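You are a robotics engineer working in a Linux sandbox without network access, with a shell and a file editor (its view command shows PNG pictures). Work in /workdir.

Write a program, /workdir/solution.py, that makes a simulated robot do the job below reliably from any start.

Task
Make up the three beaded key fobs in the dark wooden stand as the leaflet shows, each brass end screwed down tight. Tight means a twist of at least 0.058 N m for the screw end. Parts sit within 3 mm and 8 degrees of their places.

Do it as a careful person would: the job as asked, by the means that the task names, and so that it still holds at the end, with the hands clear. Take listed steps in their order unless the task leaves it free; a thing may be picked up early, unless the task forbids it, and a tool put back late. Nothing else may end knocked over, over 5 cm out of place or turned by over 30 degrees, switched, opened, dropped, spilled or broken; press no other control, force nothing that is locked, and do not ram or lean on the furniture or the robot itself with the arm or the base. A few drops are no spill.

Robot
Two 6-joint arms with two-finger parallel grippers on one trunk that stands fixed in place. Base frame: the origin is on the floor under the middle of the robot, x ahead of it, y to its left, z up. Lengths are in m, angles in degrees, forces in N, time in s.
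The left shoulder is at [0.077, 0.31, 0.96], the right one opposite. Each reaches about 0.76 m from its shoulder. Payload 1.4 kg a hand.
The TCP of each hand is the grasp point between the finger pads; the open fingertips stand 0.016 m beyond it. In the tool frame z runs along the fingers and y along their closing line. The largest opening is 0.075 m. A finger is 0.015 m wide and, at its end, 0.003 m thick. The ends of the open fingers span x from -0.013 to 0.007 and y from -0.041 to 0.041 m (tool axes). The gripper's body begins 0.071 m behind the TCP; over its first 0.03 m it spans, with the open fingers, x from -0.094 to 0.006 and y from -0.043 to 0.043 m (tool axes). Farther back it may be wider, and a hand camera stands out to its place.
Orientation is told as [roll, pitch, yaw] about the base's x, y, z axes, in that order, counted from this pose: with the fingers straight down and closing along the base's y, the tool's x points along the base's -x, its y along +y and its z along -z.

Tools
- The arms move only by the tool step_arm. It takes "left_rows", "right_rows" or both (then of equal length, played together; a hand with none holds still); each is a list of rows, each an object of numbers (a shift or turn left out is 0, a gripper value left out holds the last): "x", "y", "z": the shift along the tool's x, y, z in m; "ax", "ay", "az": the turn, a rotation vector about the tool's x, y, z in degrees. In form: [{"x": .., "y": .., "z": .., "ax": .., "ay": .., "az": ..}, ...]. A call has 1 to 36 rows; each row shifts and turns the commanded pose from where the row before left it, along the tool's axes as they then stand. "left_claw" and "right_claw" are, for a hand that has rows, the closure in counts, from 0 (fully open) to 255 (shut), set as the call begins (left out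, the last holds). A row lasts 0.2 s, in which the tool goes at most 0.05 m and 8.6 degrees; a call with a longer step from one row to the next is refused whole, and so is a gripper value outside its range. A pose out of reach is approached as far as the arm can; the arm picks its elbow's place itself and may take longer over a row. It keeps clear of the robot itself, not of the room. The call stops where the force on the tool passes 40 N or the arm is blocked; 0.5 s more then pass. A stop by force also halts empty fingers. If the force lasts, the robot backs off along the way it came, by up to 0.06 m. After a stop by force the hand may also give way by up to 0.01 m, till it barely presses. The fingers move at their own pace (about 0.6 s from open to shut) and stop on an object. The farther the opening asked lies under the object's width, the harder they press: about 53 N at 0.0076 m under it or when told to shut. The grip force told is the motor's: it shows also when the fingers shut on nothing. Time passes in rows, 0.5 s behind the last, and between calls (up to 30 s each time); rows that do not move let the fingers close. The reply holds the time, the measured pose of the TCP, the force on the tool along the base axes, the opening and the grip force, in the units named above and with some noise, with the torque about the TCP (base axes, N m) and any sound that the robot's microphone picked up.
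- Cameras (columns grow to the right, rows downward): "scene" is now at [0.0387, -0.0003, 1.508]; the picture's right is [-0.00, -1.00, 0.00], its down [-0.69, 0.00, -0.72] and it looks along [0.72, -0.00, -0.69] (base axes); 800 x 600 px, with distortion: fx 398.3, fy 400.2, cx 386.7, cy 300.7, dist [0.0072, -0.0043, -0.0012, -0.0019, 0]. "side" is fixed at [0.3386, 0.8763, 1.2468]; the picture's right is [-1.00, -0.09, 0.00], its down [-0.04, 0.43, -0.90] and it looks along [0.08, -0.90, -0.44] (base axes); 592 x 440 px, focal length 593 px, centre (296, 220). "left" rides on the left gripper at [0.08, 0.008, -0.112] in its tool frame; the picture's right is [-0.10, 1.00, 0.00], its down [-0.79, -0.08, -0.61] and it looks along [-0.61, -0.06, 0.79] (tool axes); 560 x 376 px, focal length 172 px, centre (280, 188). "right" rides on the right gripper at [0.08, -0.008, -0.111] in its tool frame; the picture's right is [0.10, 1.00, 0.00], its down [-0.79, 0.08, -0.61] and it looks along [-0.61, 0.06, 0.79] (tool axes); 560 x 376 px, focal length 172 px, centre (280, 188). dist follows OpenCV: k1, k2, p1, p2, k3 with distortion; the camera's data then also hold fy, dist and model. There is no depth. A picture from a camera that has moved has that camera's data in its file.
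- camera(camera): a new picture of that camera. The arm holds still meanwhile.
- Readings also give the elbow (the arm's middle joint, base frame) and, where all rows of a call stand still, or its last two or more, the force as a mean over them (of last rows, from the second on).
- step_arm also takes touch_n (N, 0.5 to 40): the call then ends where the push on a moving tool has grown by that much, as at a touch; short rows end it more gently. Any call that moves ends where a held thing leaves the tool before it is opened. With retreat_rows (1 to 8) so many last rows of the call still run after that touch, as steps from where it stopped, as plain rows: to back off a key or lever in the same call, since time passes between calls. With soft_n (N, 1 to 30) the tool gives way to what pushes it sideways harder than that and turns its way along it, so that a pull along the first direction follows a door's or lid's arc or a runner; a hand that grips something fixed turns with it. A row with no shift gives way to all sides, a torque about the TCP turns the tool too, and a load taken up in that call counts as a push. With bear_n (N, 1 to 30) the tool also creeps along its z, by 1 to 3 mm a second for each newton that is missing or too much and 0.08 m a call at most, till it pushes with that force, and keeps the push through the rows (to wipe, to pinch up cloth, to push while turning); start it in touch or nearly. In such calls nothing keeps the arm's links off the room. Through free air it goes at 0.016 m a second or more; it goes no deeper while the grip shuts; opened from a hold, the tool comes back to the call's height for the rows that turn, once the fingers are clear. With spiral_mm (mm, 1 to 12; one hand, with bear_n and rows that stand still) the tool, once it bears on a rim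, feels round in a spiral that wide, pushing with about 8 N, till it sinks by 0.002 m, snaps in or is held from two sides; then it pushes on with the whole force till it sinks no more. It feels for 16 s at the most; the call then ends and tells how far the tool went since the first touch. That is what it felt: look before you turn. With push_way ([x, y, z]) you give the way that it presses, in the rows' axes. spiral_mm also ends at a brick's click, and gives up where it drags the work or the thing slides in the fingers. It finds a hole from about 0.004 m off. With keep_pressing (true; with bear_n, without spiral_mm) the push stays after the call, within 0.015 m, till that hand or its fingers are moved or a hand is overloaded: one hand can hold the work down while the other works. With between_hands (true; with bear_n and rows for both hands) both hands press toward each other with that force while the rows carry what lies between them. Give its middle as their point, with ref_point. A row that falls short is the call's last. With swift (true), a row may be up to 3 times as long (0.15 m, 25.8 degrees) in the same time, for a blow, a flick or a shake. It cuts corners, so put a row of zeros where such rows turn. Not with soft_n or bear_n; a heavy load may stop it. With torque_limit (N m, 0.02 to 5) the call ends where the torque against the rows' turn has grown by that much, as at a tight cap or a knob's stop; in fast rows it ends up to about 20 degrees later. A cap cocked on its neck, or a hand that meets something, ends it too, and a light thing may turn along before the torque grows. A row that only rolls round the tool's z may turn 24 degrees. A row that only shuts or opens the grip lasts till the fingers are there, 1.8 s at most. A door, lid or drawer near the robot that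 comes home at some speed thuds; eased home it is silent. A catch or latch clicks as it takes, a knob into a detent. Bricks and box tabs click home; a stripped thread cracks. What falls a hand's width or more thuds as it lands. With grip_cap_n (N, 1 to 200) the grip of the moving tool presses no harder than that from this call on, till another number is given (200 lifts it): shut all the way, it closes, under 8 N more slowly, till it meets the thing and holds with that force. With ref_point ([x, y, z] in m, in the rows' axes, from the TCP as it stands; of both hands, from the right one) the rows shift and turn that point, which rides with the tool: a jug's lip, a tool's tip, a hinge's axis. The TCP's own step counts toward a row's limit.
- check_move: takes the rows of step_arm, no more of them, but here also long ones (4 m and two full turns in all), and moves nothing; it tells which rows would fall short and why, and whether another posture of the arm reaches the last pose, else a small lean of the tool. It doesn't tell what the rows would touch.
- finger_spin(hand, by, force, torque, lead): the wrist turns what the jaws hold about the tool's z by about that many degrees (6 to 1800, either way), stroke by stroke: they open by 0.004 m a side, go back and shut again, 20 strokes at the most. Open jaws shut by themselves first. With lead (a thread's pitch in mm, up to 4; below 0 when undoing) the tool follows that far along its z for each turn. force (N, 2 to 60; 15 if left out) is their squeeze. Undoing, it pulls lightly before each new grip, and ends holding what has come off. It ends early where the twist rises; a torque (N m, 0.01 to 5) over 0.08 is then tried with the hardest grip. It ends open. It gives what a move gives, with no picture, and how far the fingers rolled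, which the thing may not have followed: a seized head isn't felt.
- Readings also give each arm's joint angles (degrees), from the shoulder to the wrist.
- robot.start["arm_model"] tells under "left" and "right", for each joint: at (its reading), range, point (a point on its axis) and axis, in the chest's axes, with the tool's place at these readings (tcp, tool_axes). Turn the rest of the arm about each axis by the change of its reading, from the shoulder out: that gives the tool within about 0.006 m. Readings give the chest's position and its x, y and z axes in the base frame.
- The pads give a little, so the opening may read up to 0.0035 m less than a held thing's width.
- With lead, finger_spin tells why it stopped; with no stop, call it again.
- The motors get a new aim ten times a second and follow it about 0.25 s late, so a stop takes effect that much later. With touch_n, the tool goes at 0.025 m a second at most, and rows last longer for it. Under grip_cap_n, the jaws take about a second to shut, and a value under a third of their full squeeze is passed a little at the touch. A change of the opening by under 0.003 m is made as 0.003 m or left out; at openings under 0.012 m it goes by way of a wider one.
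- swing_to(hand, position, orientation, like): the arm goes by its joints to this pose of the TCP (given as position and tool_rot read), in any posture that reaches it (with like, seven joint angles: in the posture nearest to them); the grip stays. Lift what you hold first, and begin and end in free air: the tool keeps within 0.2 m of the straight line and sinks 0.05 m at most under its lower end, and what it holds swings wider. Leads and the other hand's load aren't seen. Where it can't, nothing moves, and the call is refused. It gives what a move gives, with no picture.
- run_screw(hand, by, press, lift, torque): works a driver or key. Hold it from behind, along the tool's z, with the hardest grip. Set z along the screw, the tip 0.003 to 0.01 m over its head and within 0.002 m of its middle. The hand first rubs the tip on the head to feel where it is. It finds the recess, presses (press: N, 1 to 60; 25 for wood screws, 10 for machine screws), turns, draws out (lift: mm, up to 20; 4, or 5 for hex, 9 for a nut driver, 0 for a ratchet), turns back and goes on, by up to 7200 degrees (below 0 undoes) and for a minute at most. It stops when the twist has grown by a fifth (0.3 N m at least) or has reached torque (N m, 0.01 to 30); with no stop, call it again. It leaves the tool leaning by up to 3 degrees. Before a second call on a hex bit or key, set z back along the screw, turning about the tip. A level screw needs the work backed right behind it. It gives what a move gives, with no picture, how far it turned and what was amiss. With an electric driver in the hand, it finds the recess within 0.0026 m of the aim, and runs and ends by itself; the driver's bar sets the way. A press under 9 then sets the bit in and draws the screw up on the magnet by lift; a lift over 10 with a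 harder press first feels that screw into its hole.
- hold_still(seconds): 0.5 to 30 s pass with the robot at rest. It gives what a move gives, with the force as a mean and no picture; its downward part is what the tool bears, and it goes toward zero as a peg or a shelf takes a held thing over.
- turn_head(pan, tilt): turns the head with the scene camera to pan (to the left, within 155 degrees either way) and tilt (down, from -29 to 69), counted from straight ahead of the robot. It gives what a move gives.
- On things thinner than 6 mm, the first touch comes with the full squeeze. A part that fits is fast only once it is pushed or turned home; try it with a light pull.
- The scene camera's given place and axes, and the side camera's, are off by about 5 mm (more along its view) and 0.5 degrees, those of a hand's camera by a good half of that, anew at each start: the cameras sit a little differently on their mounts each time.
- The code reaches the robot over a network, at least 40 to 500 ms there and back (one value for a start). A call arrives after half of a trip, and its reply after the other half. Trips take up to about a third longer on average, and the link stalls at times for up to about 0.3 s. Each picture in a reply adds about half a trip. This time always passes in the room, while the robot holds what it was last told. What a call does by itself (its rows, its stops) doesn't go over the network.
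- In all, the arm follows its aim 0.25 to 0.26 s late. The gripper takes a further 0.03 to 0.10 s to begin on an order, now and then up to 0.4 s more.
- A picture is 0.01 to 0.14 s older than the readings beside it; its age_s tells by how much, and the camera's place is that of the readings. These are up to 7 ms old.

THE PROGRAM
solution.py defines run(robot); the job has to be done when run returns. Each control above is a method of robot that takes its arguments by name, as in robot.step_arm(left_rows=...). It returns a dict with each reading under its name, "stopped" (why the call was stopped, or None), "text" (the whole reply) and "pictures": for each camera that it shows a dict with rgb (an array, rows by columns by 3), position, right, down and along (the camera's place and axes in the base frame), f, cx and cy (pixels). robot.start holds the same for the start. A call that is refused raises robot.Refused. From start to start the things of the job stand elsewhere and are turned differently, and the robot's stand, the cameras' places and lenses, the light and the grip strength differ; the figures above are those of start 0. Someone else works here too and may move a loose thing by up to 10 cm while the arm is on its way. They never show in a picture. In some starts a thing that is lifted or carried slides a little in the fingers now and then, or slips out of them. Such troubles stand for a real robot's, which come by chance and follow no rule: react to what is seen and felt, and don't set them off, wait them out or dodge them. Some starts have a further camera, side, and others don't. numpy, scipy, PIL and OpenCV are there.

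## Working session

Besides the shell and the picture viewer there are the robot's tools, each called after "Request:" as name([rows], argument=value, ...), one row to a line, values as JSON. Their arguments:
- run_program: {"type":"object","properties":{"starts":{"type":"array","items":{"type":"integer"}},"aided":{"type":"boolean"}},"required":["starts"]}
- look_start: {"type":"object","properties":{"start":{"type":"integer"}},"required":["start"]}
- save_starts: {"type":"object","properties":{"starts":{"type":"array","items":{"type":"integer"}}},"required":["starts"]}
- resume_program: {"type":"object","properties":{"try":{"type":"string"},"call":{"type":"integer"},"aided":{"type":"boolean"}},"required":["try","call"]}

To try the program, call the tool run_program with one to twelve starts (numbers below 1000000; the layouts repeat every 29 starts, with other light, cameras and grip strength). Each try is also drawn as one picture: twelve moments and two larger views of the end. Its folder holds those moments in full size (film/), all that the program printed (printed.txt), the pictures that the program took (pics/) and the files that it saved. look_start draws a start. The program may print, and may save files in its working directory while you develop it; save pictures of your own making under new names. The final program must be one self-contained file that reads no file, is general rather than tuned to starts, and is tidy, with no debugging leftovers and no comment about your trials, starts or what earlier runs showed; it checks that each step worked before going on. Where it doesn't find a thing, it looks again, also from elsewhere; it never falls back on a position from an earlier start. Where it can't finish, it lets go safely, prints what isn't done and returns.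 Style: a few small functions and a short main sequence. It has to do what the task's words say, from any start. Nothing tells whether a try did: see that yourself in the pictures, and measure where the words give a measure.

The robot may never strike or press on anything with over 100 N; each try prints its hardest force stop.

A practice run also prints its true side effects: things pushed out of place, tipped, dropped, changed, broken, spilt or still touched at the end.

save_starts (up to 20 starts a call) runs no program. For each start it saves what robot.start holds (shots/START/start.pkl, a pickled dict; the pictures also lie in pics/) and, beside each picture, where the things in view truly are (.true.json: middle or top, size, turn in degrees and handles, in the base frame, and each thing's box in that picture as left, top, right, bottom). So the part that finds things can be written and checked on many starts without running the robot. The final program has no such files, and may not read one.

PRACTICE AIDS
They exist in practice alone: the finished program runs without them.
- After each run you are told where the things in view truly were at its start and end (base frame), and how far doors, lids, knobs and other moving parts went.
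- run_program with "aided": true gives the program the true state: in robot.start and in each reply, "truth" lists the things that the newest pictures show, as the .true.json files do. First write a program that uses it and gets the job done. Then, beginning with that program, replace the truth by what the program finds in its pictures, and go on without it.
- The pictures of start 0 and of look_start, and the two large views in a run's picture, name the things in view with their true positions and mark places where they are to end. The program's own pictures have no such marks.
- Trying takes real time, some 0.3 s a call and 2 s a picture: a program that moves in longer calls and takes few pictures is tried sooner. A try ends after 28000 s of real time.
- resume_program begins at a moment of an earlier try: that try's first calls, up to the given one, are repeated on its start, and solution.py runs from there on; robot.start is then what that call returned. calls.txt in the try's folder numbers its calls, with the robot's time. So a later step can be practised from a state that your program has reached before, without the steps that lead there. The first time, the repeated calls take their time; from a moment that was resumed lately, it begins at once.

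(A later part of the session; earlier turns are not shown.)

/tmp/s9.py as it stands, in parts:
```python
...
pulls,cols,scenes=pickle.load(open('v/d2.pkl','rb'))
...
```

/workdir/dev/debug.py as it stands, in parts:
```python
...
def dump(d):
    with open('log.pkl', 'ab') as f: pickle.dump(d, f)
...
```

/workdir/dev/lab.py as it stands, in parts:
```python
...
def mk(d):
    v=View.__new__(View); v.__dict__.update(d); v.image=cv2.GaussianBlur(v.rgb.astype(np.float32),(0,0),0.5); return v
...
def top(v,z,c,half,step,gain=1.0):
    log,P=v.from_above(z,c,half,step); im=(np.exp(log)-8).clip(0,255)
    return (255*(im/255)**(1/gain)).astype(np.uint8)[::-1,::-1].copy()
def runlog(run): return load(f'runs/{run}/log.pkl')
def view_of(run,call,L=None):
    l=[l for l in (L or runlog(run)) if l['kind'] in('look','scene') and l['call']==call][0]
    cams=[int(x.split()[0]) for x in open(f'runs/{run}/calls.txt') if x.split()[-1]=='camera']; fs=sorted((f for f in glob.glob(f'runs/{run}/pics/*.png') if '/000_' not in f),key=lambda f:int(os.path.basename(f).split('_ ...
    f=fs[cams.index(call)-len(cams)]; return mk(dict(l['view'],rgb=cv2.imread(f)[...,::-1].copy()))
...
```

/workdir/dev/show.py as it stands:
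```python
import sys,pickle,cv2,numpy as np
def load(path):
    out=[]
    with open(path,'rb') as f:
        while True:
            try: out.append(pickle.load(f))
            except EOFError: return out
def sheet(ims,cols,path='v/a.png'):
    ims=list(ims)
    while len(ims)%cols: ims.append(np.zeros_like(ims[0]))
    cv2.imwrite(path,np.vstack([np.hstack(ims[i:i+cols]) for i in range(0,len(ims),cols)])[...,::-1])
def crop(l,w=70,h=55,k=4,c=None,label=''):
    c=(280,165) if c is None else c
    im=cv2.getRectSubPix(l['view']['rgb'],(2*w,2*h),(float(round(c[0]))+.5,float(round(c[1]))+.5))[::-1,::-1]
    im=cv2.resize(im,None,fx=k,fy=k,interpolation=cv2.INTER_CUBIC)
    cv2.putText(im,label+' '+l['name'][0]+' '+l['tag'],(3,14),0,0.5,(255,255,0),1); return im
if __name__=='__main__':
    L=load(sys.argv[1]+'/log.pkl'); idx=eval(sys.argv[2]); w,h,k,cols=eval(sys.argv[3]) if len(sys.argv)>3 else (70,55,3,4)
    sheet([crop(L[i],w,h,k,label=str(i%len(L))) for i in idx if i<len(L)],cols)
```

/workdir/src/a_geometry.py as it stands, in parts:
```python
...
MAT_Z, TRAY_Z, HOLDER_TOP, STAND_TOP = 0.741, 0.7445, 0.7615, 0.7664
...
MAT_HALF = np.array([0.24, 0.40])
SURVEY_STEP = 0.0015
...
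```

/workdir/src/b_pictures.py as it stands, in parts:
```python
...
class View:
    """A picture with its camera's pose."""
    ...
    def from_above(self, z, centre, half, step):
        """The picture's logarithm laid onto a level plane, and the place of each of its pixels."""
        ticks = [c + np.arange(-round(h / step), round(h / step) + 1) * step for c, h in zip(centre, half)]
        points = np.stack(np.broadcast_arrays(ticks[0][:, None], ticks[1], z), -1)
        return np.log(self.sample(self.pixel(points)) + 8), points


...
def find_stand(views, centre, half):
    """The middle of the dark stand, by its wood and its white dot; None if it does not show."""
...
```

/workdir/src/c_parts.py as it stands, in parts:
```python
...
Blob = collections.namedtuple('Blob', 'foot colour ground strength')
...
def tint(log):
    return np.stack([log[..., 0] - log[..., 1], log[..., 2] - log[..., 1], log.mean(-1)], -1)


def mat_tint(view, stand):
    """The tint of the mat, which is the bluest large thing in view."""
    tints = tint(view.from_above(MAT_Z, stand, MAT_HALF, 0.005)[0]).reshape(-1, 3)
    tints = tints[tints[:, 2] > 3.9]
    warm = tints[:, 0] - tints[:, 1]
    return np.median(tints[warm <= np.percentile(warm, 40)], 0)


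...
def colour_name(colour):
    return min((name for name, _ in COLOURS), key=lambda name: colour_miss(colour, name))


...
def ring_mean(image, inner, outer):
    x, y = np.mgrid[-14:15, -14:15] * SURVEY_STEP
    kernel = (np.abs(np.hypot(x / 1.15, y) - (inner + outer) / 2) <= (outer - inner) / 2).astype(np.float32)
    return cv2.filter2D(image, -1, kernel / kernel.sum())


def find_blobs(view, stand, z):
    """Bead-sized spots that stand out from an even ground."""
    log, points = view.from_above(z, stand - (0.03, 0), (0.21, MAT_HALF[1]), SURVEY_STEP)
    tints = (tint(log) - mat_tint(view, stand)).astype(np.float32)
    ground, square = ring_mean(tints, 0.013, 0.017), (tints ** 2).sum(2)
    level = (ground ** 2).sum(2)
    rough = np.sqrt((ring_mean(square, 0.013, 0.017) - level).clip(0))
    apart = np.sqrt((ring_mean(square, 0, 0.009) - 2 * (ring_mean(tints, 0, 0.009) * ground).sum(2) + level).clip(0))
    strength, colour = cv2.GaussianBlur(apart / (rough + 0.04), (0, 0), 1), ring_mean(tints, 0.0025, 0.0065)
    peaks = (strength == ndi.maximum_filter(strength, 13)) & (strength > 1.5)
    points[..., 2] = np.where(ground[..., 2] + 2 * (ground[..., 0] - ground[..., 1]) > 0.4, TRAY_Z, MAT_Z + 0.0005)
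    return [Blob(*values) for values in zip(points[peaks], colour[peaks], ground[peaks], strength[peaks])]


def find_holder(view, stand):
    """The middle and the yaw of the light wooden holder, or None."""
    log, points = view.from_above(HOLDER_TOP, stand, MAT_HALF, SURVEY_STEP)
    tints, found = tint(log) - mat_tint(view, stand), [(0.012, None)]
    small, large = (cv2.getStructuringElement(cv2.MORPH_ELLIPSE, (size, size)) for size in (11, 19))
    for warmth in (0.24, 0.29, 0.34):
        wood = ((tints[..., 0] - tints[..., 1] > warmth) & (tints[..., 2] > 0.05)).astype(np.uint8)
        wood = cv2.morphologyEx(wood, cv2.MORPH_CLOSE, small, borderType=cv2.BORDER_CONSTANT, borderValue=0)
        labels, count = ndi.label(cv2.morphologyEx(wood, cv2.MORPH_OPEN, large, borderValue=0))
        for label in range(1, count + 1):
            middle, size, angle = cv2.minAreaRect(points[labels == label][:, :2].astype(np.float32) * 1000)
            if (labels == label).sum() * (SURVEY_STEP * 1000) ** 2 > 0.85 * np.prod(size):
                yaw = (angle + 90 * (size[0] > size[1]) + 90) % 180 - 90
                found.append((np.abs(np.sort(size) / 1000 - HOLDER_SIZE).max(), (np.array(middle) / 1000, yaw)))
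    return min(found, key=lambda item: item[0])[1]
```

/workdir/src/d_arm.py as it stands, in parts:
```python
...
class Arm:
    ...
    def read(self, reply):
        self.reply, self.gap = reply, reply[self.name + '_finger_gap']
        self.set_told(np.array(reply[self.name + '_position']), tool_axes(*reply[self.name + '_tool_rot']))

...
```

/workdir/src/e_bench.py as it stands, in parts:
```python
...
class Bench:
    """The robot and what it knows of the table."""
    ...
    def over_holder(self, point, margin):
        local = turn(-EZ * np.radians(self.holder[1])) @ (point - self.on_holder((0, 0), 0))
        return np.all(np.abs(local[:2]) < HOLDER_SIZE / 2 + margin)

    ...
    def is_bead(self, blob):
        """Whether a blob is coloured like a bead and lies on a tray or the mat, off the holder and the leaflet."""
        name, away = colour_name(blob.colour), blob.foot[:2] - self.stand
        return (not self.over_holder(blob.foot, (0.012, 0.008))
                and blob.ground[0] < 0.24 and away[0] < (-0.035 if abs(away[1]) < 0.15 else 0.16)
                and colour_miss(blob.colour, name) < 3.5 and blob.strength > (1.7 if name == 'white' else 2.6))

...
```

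View /workdir/v/a.png

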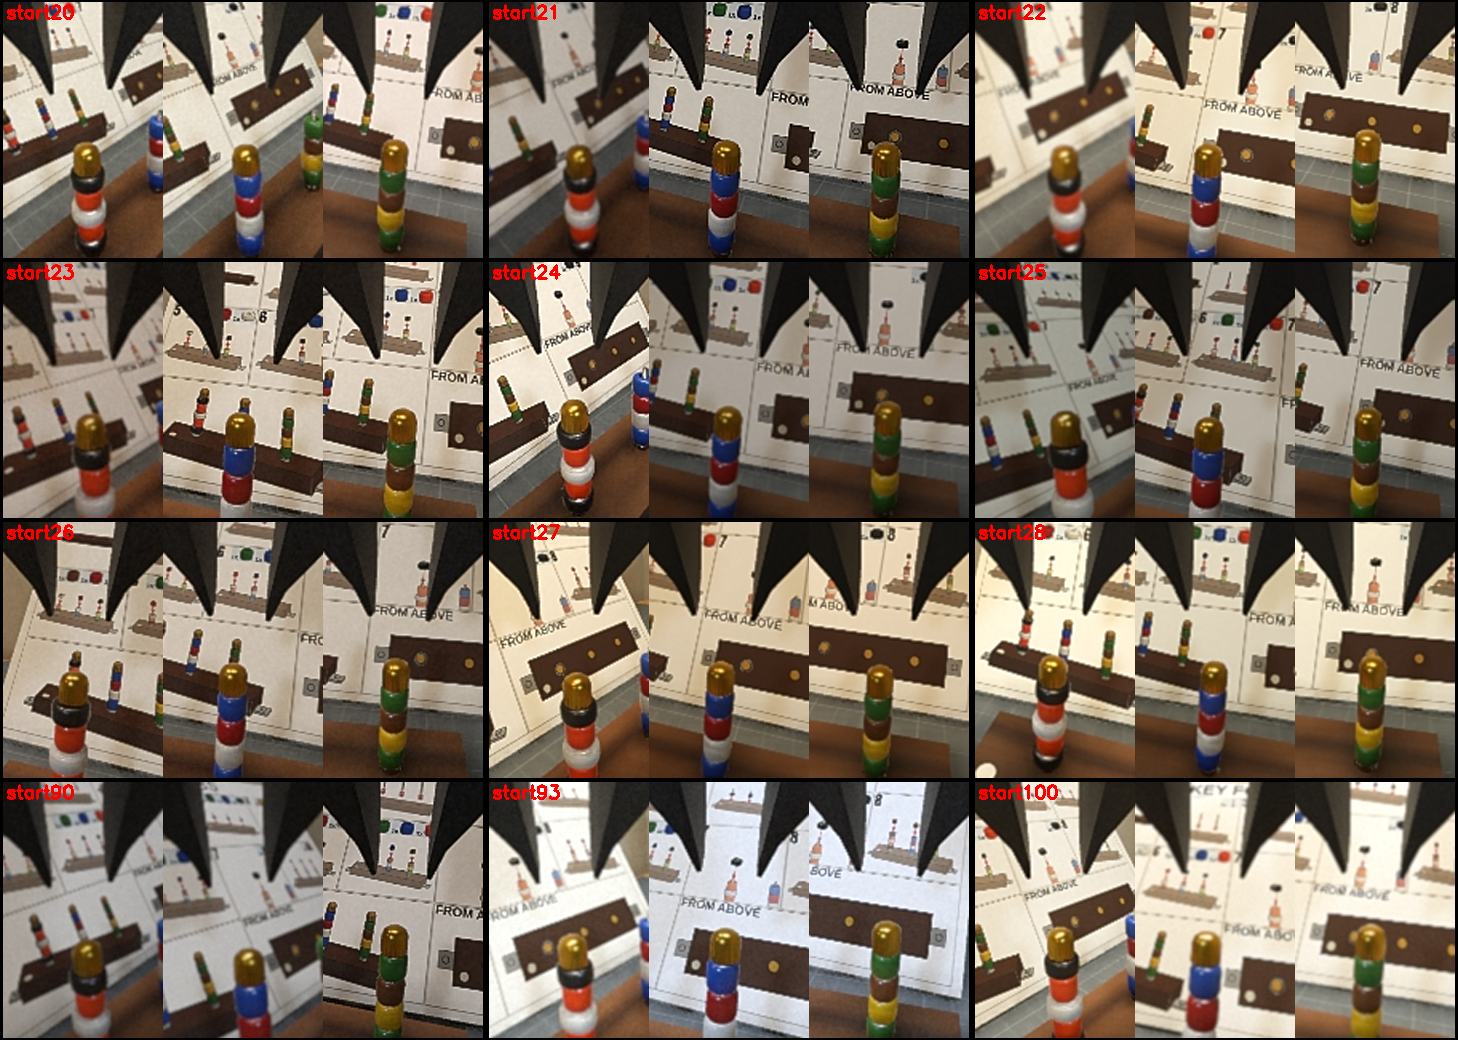

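```bash
cd /workdir && export OMP_NUM_THREADS=1 && cat > /tmp/s27.py <<'E'
exec(open('dev/lab.py').read())
import json
fs=sorted(glob.glob('runs/035_start27/pics/*_scene.png'),key=lambda f:int(os.path.basename(f).split('_')[0]))
def V(f):
    d=json.load(open(f[:-4]+'.json')); d['rgb']=cv2.imread(f)[...,::-1].copy(); return View(d)
b=Bench.__new__(Bench); b.stand=None
for f in fs[1:]:
    if b.stand is None: b.stand=find_stand([V(f)],(0.58,-0.05),(0.2,0.25))
print(b.stand,len(fs))
ims=[]
for f in fs[-16:]:
    v=V(f); b.holder=find_holder(v,b.stand) or b.holder
    B=find_blobs(v,b.stand,0.751)
    print(os.path.basename(f),np.round(v.rot[:,2],2),[colour_name(x.colour) for x in B if b.is_bead(x)],[(np.round(x.foot[:2],3),round(float(x.strength),1),np.round(x.ground,2),b.is_bead(x)) for x in B if colour_name(x.colour)=='blue' and x.foot[0]<0.68 and x.foot[1]<-0.15])
    ims.append(top(v,0.751,(0.55,-0.24),(0.14,0.16),0.0008))
sheet(ims[4:12],4)
E
python3 /tmp/s27.py
```

```text
[ 0.546 -0.045] 24
356_scene.png [ 0.56 -0.03 -0.83] ['green', 'yellow', 'orange', 'black', 'red', 'orange', 'white', 'white', 'purple', 'brown', 'yellow'] [(array([ 0.585, -0.28 ]), 2.5, array([ 0.04, -0.14,  0.29], dtype=float32), np.False_)]
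399_scene.png [ 0.56 -0.03 -0.83] ['yellow', 'orange', 'black', 'red', 'orange', 'white', 'white', 'purple', 'brown', 'yellow'] [(array([ 0.585, -0.28 ]), 2.5, array([ 0.04, -0.14,  0.3 ], dtype=float32), np.False_)]
441_scene.png [ 0.56 -0.03 -0.83] ['yellow', 'black', 'red', 'orange', 'white', 'white', 'purple', 'brown', 'yellow'] [(array([ 0.585, -0.28 ]), 2.5, array([ 0.04, -0.14,  0.29], dtype=float32), np.False_)]
486_scene.png [ 0.56 -0.03 -0.83] ['yellow', 'black', 'red', 'orange', 'white', 'purple', 'brown', 'yellow'] [(array([ 0.585, -0.28 ]), 2.4, array([ 0.04, -0.15,  0.29], dtype=float32), np.False_)]
526_scene.png [ 0.56 -0.03 -0.83] ['yellow', 'black', 'red', 'orange', 'white', 'purple', 'brown'] [(array([ 0.585, -0.28 ]), 2.6, array([ 0.05, -0.14,  0.31], dtype=float32), np.False_)]
564_scene.png [ 0.56 -0.03 -0.83] ['yellow', 'black', 'red', 'orange', 'purple', 'brown'] [(array([ 0.585, -0.28 ]), 2.4, array([ 0.04, -0.14,  0.31], dtype=float32), np.False_)]
604_scene.png [ 0.56 -0.03 -0.83] ['yellow', 'black', 'orange', 'purple', 'brown'] [(array([ 0.585, -0.28 ]), 2.4, array([ 0.04, -0.14,  0.31], dtype=float32), np.False_)]
645_scene.png [ 0.56 -0.03 -0.83] ['yellow', 'black', 'orange', 'purple'] [(array([ 0.585, -0.282]), 2.5, array([ 0.04, -0.15,  0.3 ], dtype=float32), np.False_)]
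684_scene.png [ 0.56 -0.03 -0.83] ['yellow', 'black', 'purple'] [(array([ 0.585, -0.28 ]), 2.5, array([ 0.04, -0.14,  0.31], dtype=float32), np.False_)]
688_scene.png [ 0.56 -0.03 -0.83] ['yellow', 'black', 'purple'] [(array([ 0.585, -0.28 ]), 2.5, array([ 0.04, -0.14,  0.31], dtype=float32), np.False_)]
692_scene.png [ 0.62 -0.18 -0.77] ['yellow', 'black', 'green', 'purple', 'blue'] [(array([ 0.583, -0.28 ]), 2.9, array([ 0.05, -0.13,  0.32], dtype=float32), np.True_)]
730_scene.png [ 0.56 -0.03 -0.83] ['yellow', 'black', 'green', 'purple'] []
765_scene.png [ 0.56 -0.03 -0.83] ['yellow', 'black', 'purple'] []
808_scene.png [ 0.56 -0.03 -0.83] ['yellow', 'purple'] []
979_scene.png [ 0.56 -0.03 -0.83] ['yellow', 'purple'] []
1130_scene.png [ 0.56 -0.03 -0.83] ['yellow', 'purple'] []
```

View /workdir/v/a.png

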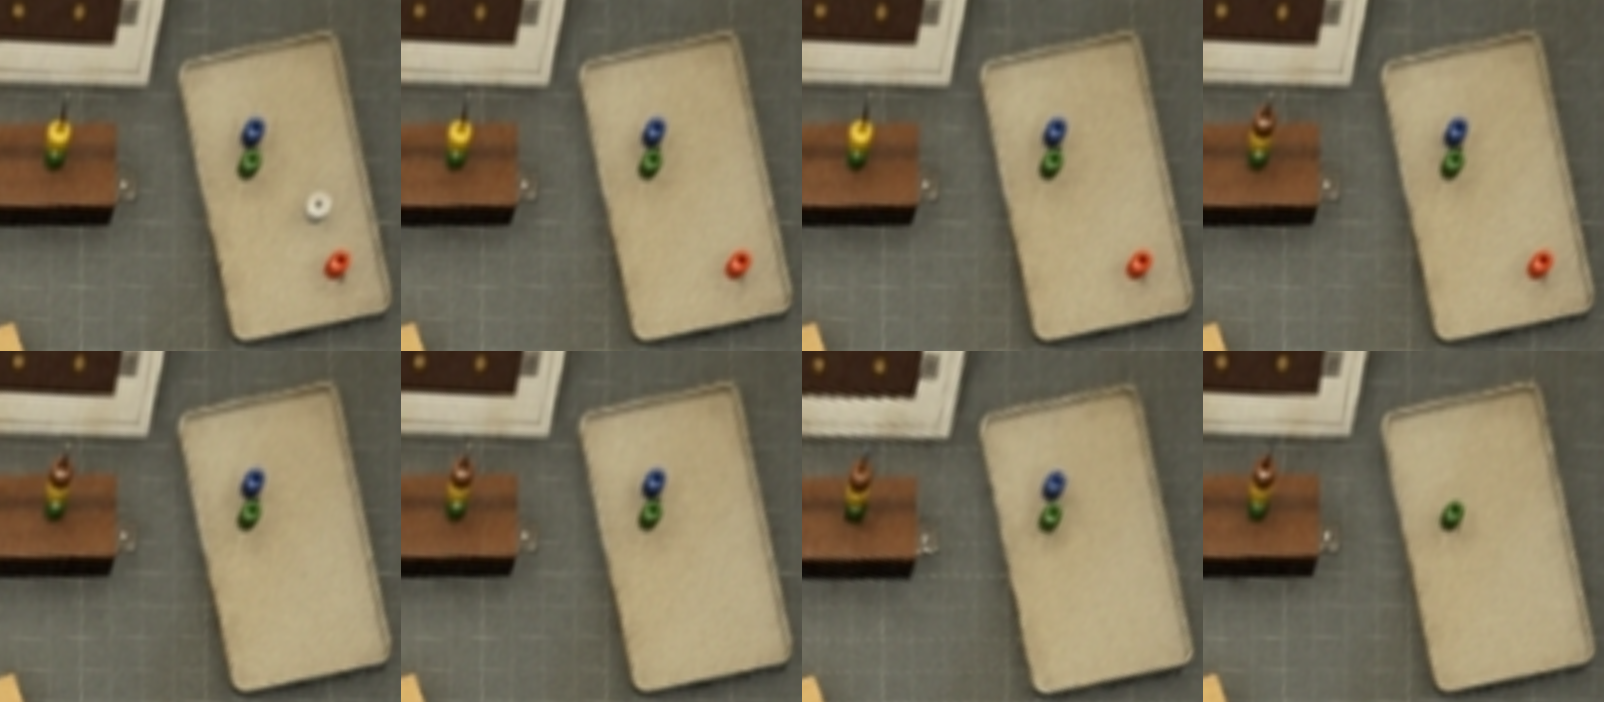

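```bash
cd /workdir && export OMP_NUM_THREADS=1 && cp -r src dev/src_v1 && python3 - <<'E'
p='src/c_parts.py'; s=open(p).read()
old=s[s.index("def find_blobs("):s.index("def find_holder(")]
new='''def stand_out(inner, outer):
    """The ground round each place and how clearly the place differs from it, from images of tint, its square and weight."""
    disc, ring = ring_mean(inner, 0, 0.009), ring_mean(outer, 0.013, 0.017)
    ground, square = ring[..., :3] / ring[..., 4:].clip(0.3), ring[..., 3] / ring[..., 4].clip(0.3)
    level = (ground ** 2).sum(2)
    apart = np.sqrt((disc[..., 3] - 2 * (disc[..., :3] * ground).sum(2) + disc[..., 4] * level).clip(0))
    return ground, cv2.GaussianBlur(apart / (np.sqrt((square - level).clip(0)) + 0.04), (0, 0), 1)


def find_blobs(view, stand, z):
    """Bead-sized spots that stand out from an even ground; a second pass, without them, finds faint neighbours."""
    log, points = view.from_above(z, stand - (0.03, 0), (0.21, MAT_HALF[1]), SURVEY_STEP)
    tints, peaks = tint(log) - mat_tint(view, stand), np.zeros(log.shape[:2], bool)
    whole = np.dstack([tints, (tints ** 2).sum(2), np.ones(peaks.shape)]).astype(np.float32)
    for _ in range(2):
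        rest = whole * (ring_mean(peaks.astype(np.float32), 0, 0.012) < 1e-4)[..., None]
        strength = stand_out(rest, rest)[1]
        peaks |= (strength == ndi.maximum_filter(strength, 13)) & (strength > 1.5)
    (ground, strength), colour = stand_out(whole, rest), ring_mean(tints, 0.0025, 0.0065)
    points[..., 2] = np.where(ground[..., 2] + 2 * (ground[..., 0] - ground[..., 1]) > 0.4, TRAY_Z, MAT_Z + 0.0005)
    return [Blob(*values) for values in zip(points[peaks], colour[peaks], ground[peaks], strength[peaks])]


'''
open(p,'w').write(s.replace(old,new))
open('/tmp/old_blobs.py','w').write(old.replace('def find_blobs','def old_blobs'))
E
cat > /tmp/b1.py <<'E'
exec(open('dev/lab.py').read()); exec(open('/tmp/old_blobs.py').read())
if not os.path.exists('v/scenes.pkl'):
    S=[]
    for d in sorted(glob.glob('runs/024_*')+glob.glob('runs/030_*')+glob.glob('runs/034_*')):
        run=d[5:]; L=runlog(run); sc=[l for l in L if l['kind']=='scene']
        for l in [sc[i] for i in (0,len(sc)//3,2*len(sc)//3,-2)]:
            v=view_of(run,l['call'],L); S.append(dict(run=run,call=l['call'],stand=l['stand'],view=dict(l['view'],rgb=v.rgb)))
    pickle.dump(S,open('v/scenes.pkl','wb'))
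S=pickle.load(open('v/scenes.pkl','rb')); n=0; T=0; extra=[]
for s in S:
    v=mk(s['view']); b=Bench.__new__(Bench); b.stand=s['stand']; b.holder=find_holder(v,b.stand)
    if b.holder is None: print('no holder',s['run'],s['call']); continue
    t=time.time(); N=[x for x in find_blobs(v,b.stand,0.751) if b.is_bead(x)]; T+=time.time()-t
    O=[x for x in old_blobs(v,b.stand,0.751) if b.is_bead(x)]; n+=len(O)
    near=lambda x,Y: any(np.linalg.norm(x.foot-y.foot)<0.001 for y in Y)
    for x in N:
        if not near(x,O): print('new ',s['run'],s['call'],colour_name(x.colour),np.round(x.foot[:2]-b.stand,3),'%.1f'%x.strength); extra.append((v,x))
    for x in O:
        if not near(x,N): print('lost',s['run'],s['call'],colour_name(x.colour),np.round(x.foot[:2]-b.stand,3),'%.1f'%x.strength)
    isend=lambda x: b.over_holder(x.foot,0.003) and x.colour[1]-x.ground[1]<-0.27
    e=[sum(map(isend,f(v,b.stand,HOLDER_TOP+0.007))) for f in (old_blobs,find_blobs)]
    if e[0]!=e[1]: print('ends',s['run'],s['call'],e)
print(len(S),n,'s per call %.2f'%(T/len(S)))
if extra: sheet([top(v,0.751,x.foot[:2],(0.04,0.04),0.0005) for v,x in extra[:32]],8)
E
python3 /tmp/b1.py 2>&1 | tail -50; python3 /tmp/s27.py | cut -c1-260 | sed -n '2,12p'
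```

```text
new  034_start75 56 white [-0.087  0.219] 6.1
new  034_start75 56 white [-0.06   0.284] 8.1
new  034_start75 56 white [-0.012  0.303] 5.8
new  034_start75 389 white [-0.153  0.243] 5.2
new  034_start75 389 white [-0.089  0.219] 5.4
new  034_start75 389 white [-0.011  0.304] 7.3
new  034_start75 389 purple [0.016 0.27 ] 9.6
new  034_start75 661 white [-0.153  0.242] 4.5
new  034_start75 661 white [0.001 0.252] 7.6
new  034_start75 983 white [-0.155  0.243] 5.0
new  034_start75 983 purple [0.016 0.272] 8.4
new  034_start76 53 white [-0.128  0.292] 3.9
new  034_start76 53 yellow [ 0.015 -0.285] 8.1
new  034_start76 333 white [-0.128  0.292] 3.8
new  034_start76 333 yellow [ 0.015 -0.284] 8.0
new  034_start76 599 white [-0.184  0.4  ] 1.8
new  034_start77 51 white [-0.003  0.336] 9.6
new  034_start77 51 yellow [ 0.001 -0.302] 8.6
new  034_start77 51 white [0.027 0.316] 7.8
new  034_start77 51 white [0.093 0.282] 7.6
new  034_start77 310 white [-0.02   0.312] 7.0
new  034_start77 310 black [-0.002  0.333] 12.8
new  034_start77 310 yellow [ 0.003 -0.302] 8.2
new  034_start77 563 white [0.    0.333] 11.3
new  034_start88 50 brown [-0.171 -0.297] 10.4
new  034_start88 50 brown [-0.151 -0.31 ] 9.7
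new  034_start88 50 orange [-0.132 -0.356] 11.2
new  034_start88 50 black [-0.087 -0.254] 9.0
new  034_start88 50 green [-0.066 -0.27 ] 10.8
new  034_start88 50 black [-0.048  0.276] 9.7
new  034_start88 50 white [-0.02  -0.274] 5.0
new  034_start88 50 white [-0.018 -0.246] 10.2
new  034_start88 50 yellow [ 0.    -0.294] 9.4
new  034_start88 349 brown [-0.151 -0.31 ] 9.7
new  034_start88 349 orange [-0.132 -0.356] 11.3
new  034_start88 349 black [-0.046  0.276] 10.5
new  034_start88 349 yellow [ 0.    -0.294] 9.7
new  034_start88 675 brown [-0.149 -0.342] 10.7
new  034_start88 675 white [-0.105 -0.294] 9.5
new  034_start88 675 black [-0.048  0.274] 8.9
new  034_start89 50 white [-0.135  0.318] 5.2
new  034_start89 50 white [-0.089  0.309] 8.7
new  034_start89 50 black [-0.024  0.322] 11.2
new  034_start89 50 yellow [ 0.004 -0.258] 12.2
new  034_start89 372 white [-0.136  0.318] 5.0
new  034_start89 372 white [-0.089  0.309] 8.4
new  034_start89 372 yellow [ 0.006 -0.26 ] 11.2
new  034_start89 659 white [-0.135  0.318] 5.3
new  034_start89 659 white [-0.086  0.309] 7.9
144 1269 s per call 0.34
356_scene.png [ 0.56 -0.03 -0.83] ['green', 'yellow', 'orange', 'black', 'red', 'orange', 'white', 'white', 'green', 'purple', 'green', 'brown', 'blue', 'yellow'] [(array([ 0.585, -0.28 ]), 3.0, array([ 0.05, -0.14,  0.31], dtype=float32), np.True_)]
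399_scene.png [ 0.56 -0.03 -0.83] ['yellow', 'orange', 'black', 'red', 'orange', 'white', 'white', 'green', 'purple', 'green', 'brown', 'blue', 'yellow'] [(array([ 0.585, -0.28 ]), 3.0, array([ 0.05, -0.14,  0.31], dtype=float32), np.True_)]
441_scene.png [ 0.56 -0.03 -0.83] ['yellow', 'black', 'red', 'orange', 'white', 'white', 'green', 'purple', 'green', 'brown', 'blue', 'yellow'] [(array([ 0.585, -0.28 ]), 3.0, array([ 0.05, -0.14,  0.31], dtype=float32), np.True_)]
486_scene.png [ 0.56 -0.03 -0.83] ['yellow', 'black', 'red', 'orange', 'white', 'green', 'purple', 'green', 'brown', 'blue', 'yellow'] [(array([ 0.585, -0.28 ]), 2.9, array([ 0.05, -0.14,  0.31], dtype=float32), np.True_)]
526_scene.png [ 0.56 -0.03 -0.83] ['yellow', 'black', 'red', 'orange', 'white', 'green', 'purple', 'green', 'brown', 'blue'] [(array([ 0.585, -0.28 ]), 3.1, array([ 0.05, -0.13,  0.32], dtype=float32), np.True_)]
564_scene.png [ 0.56 -0.03 -0.83] ['yellow', 'white', 'black', 'red', 'orange', 'green', 'purple', 'green', 'brown', 'blue'] [(array([ 0.585, -0.28 ]), 2.9, array([ 0.05, -0.13,  0.32], dtype=float32), np.True_)]
604_scene.png [ 0.56 -0.03 -0.83] ['yellow', 'black', 'orange', 'green', 'purple', 'green', 'brown', 'blue'] [(array([ 0.585, -0.28 ]), 3.0, array([ 0.05, -0.13,  0.32], dtype=float32), np.True_)]
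645_scene.png [ 0.56 -0.03 -0.83] ['yellow', 'white', 'black', 'orange', 'green', 'purple', 'green', 'blue'] [(array([ 0.585, -0.282]), 3.0, array([ 0.05, -0.14,  0.32], dtype=float32), np.True_)]
684_scene.png [ 0.56 -0.03 -0.83] ['yellow', 'black', 'green', 'purple', 'green', 'blue'] [(array([ 0.585, -0.28 ]), 3.1, array([ 0.05, -0.13,  0.32], dtype=float32), np.True_)]
688_scene.png [ 0.56 -0.03 -0.83] ['yellow', 'black', 'green', 'purple', 'green', 'blue'] [(array([ 0.585, -0.28 ]), 3.0, array([ 0.05, -0.13,  0.32], dtype=float32), np.True_)]
692_scene.png [ 0.62 -0.18 -0.77] ['yellow', 'white', 'black', 'green', 'purple', 'green', 'blue'] [(array([ 0.583, -0.28 ]), 3.7, array([ 0.06, -0.12,  0.34], dtype=float32), np.True_)]
```

```bash
cd /workdir && export OMP_NUM_THREADS=1 && cat > /tmp/b2.py <<'E'
exec(open('dev/lab.py').read()); exec(open('/tmp/old_blobs.py').read())
S=pickle.load(open('v/scenes.pkl','rb'))[::2]
W=[];F={r:[] for r in (0.012,0.014,0.016)};weak=[]
for s in S:
    v=mk(s['view']); b=Bench.__new__(Bench); b.stand=stand=s['stand']; b.holder=find_holder(v,b.stand)
    O=old_blobs(v,stand,0.751)
    for x in O:
        if b.is_bead(x) and colour_name(x.colour)=='white': W.append(np.r_[x.strength,x.colour-x.ground])
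        if not b.is_bead(x) and b.is_bead(x._replace(strength=9)): weak.append((colour_name(x.colour),round(float(x.strength),1),np.round(x.foot[:2]-stand,2).tolist(),np.round(x.colour-x.ground,2).tolist()))
    log,points=v.from_above(0.751,stand-(0.03,0),(0.21,MAT_HALF[1]),SURVEY_STEP)
    tints=tint(log)-mat_tint(v,stand); whole=np.dstack([tints,(tints**2).sum(2),np.ones(log.shape[:2])]).astype(np.float32)
    st=stand_out(whole,whole)[1]; pk=(st==ndi.maximum_filter(st,13))&(st>1.5); colour=ring_mean(tints,0.0025,0.0065)
    for r in F:
        k=int(r/SURVEY_STEP*1.15)+1; x,y=np.mgrid[-k:k+1,-k:k+1]*SURVEY_STEP
        rest=whole*(1-cv2.dilate(pk.astype(np.uint8),(np.hypot(x/1.15,y)<=r).astype(np.uint8)))[...,None]
        g,s2=stand_out(rest,rest); p2=(s2==ndi.maximum_filter(s2,13))&(s2>1.3)
        for p,c,gg,ss in zip(points[p2],colour[p2],g[p2],s2[p2]):
            if b.is_bead(Blob(p,c,gg,9)): F[r].append(np.r_[ss,c-gg,np.linalg.norm(points[pk]-p,axis=1).min()*1000,colour_name(c)=='white'])
np.set_printoptions(precision=2)
W=np.array(W); print('true white n',len(W),'\n',np.percentile(W,[0,5,50,95,100],axis=0))
for r in F:
    f=np.array(F[r]); print(r,len(f),'>1.7:',(f[:,0]>1.7).sum(),'brighter>0.03 &>1.5:',((f[:,0]>1.5)&(f[:,3]>0.03)).sum(),'\n',np.percentile(f,[0,5,50,95,100],axis=0))
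print(len(weak),'weak in',len(S)); print(sorted(weak,key=lambda w:-w[1])[:14])
E
python3 /tmp/b2.py
```

```text
true white n 75 
 [[ 1.79 -0.06 -0.03 -0.32]
 [ 2.03 -0.05  0.   -0.21]
 [ 2.69 -0.03  0.06  0.05]
 [ 3.42  0.    0.09  0.26]
 [ 4.12  0.05  0.1   0.3 ]]
0.012 1080 >1.7: 131 brighter>0.03 &>1.5: 19 
 [[  1.3   -0.25  -0.64  -0.89   7.65   0.  ]
 [  1.31  -0.01  -0.33  -0.53  11.72   0.  ]
 [  1.38   0.09  -0.13  -0.08  49.67   0.  ]
 [  1.91   0.17   0.03   0.28 185.48   1.  ]
 [ 10.41   0.61   0.44   0.88 270.73   1.  ]]
0.014 722 >1.7: 26 brighter>0.03 &>1.5: 17 
 [[  1.3   -0.06  -0.37  -1.09  12.     0.  ]
 [  1.31  -0.    -0.22  -0.43  16.22   0.  ]
 [  1.35   0.1   -0.13   0.09 110.75   0.  ]
 [  1.59   0.15   0.     0.3  193.75   1.  ]
 [ 10.31   0.22   0.09   0.33 270.73   1.  ]]
0.016 696 >1.7: 18 brighter>0.03 &>1.5: 17 
 [[  1.3   -0.06  -0.37  -1.14  16.77   0.  ]
 [  1.31   0.    -0.22  -0.76  25.54   0.  ]
 [  1.35   0.1   -0.14   0.1  113.32   0.  ]
 [  1.49   0.18  -0.     0.3  195.67   1.  ]
 [  7.6    0.23   0.09   0.33 270.73   1.  ]]
40 weak in 72
[('black', 2.4, [0.15, 0.15], [-0.09000000357627869, -0.23999999463558197, -0.8999999761581421]), ('black', 2.3, [0.15, 0.15], [-0.07000000029802322, -0.2199999988079071, -0.8700000047683716]), ('black', 2.2, [-0.21, -0.4], [-0.0, 0.019999999552965164, -0.30000001192092896]), ('black', 1.8, [-0.23, -0.4], [-0.0, 0.019999999552965164, -0.36000001430511475]), ('black', 1.8, [-0.24, -0.4], [0.05999999865889549, 0.019999999552965164, -0.5699999928474426]), ('black', 1.8, [-0.24, -0.4], [0.009999999776482582, -0.019999999552965164, -0.5400000214576721]), ('black', 1.8, [-0.21, -0.4], [0.019999999552965164, 0.009999999776482582, -0.23999999463558197]), ('black', 1.7, [-0.19, -0.4], [0.03999999910593033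, -0.05999999865889549, 0.8100000023841858]), ('black', 1.7, [-0.16, -0.4], [0.019999999552965164, 0.009999999776482582, -0.6399999856948853]), ('black', 1.6, [-0.2, -0.4], [0.0, 0.009999999776482582, -0.1599999964237213]), ('black', 1.6, [-0.08, 0.0], [0.05000000074505806, -0.07999999821186066, 0.019999999552965164]), ('black', 1.6, [-0.07, -0.05], [0.09000000357627869, -0.10000000149011612, -0.07000000029802322]), ('white', 1.6, [-0.07, -0.07], [-0.009999999776482582, 0.029999999329447746, 0.20000000298023224]), ('brown', 1.6, [-0.24, -0.4], [0.17000000178813934, -0.2199999988079071, 0.11999999731779099])]
```

```bash
cd /workdir && md5sum solution.py dev/final_v1.py && wc -l solution.py src/*.py && diff -rq src dev/src_v1
```

```text
ceb693fc016aed9f98220ad2b1f3a600  solution.py
ceb693fc016aed9f98220ad2b1f3a600  dev/final_v1.py
  1254 solution.py
   115 src/a_geometry.py
   146 src/b_pictures.py
   165 src/c_parts.py
   258 src/d_arm.py
   173 src/e_bench.py
   377 src/f_steps.py
    58 src/z_main.py
  2546 total
Files src/c_parts.py and dev/src_v1/c_parts.py differ
```

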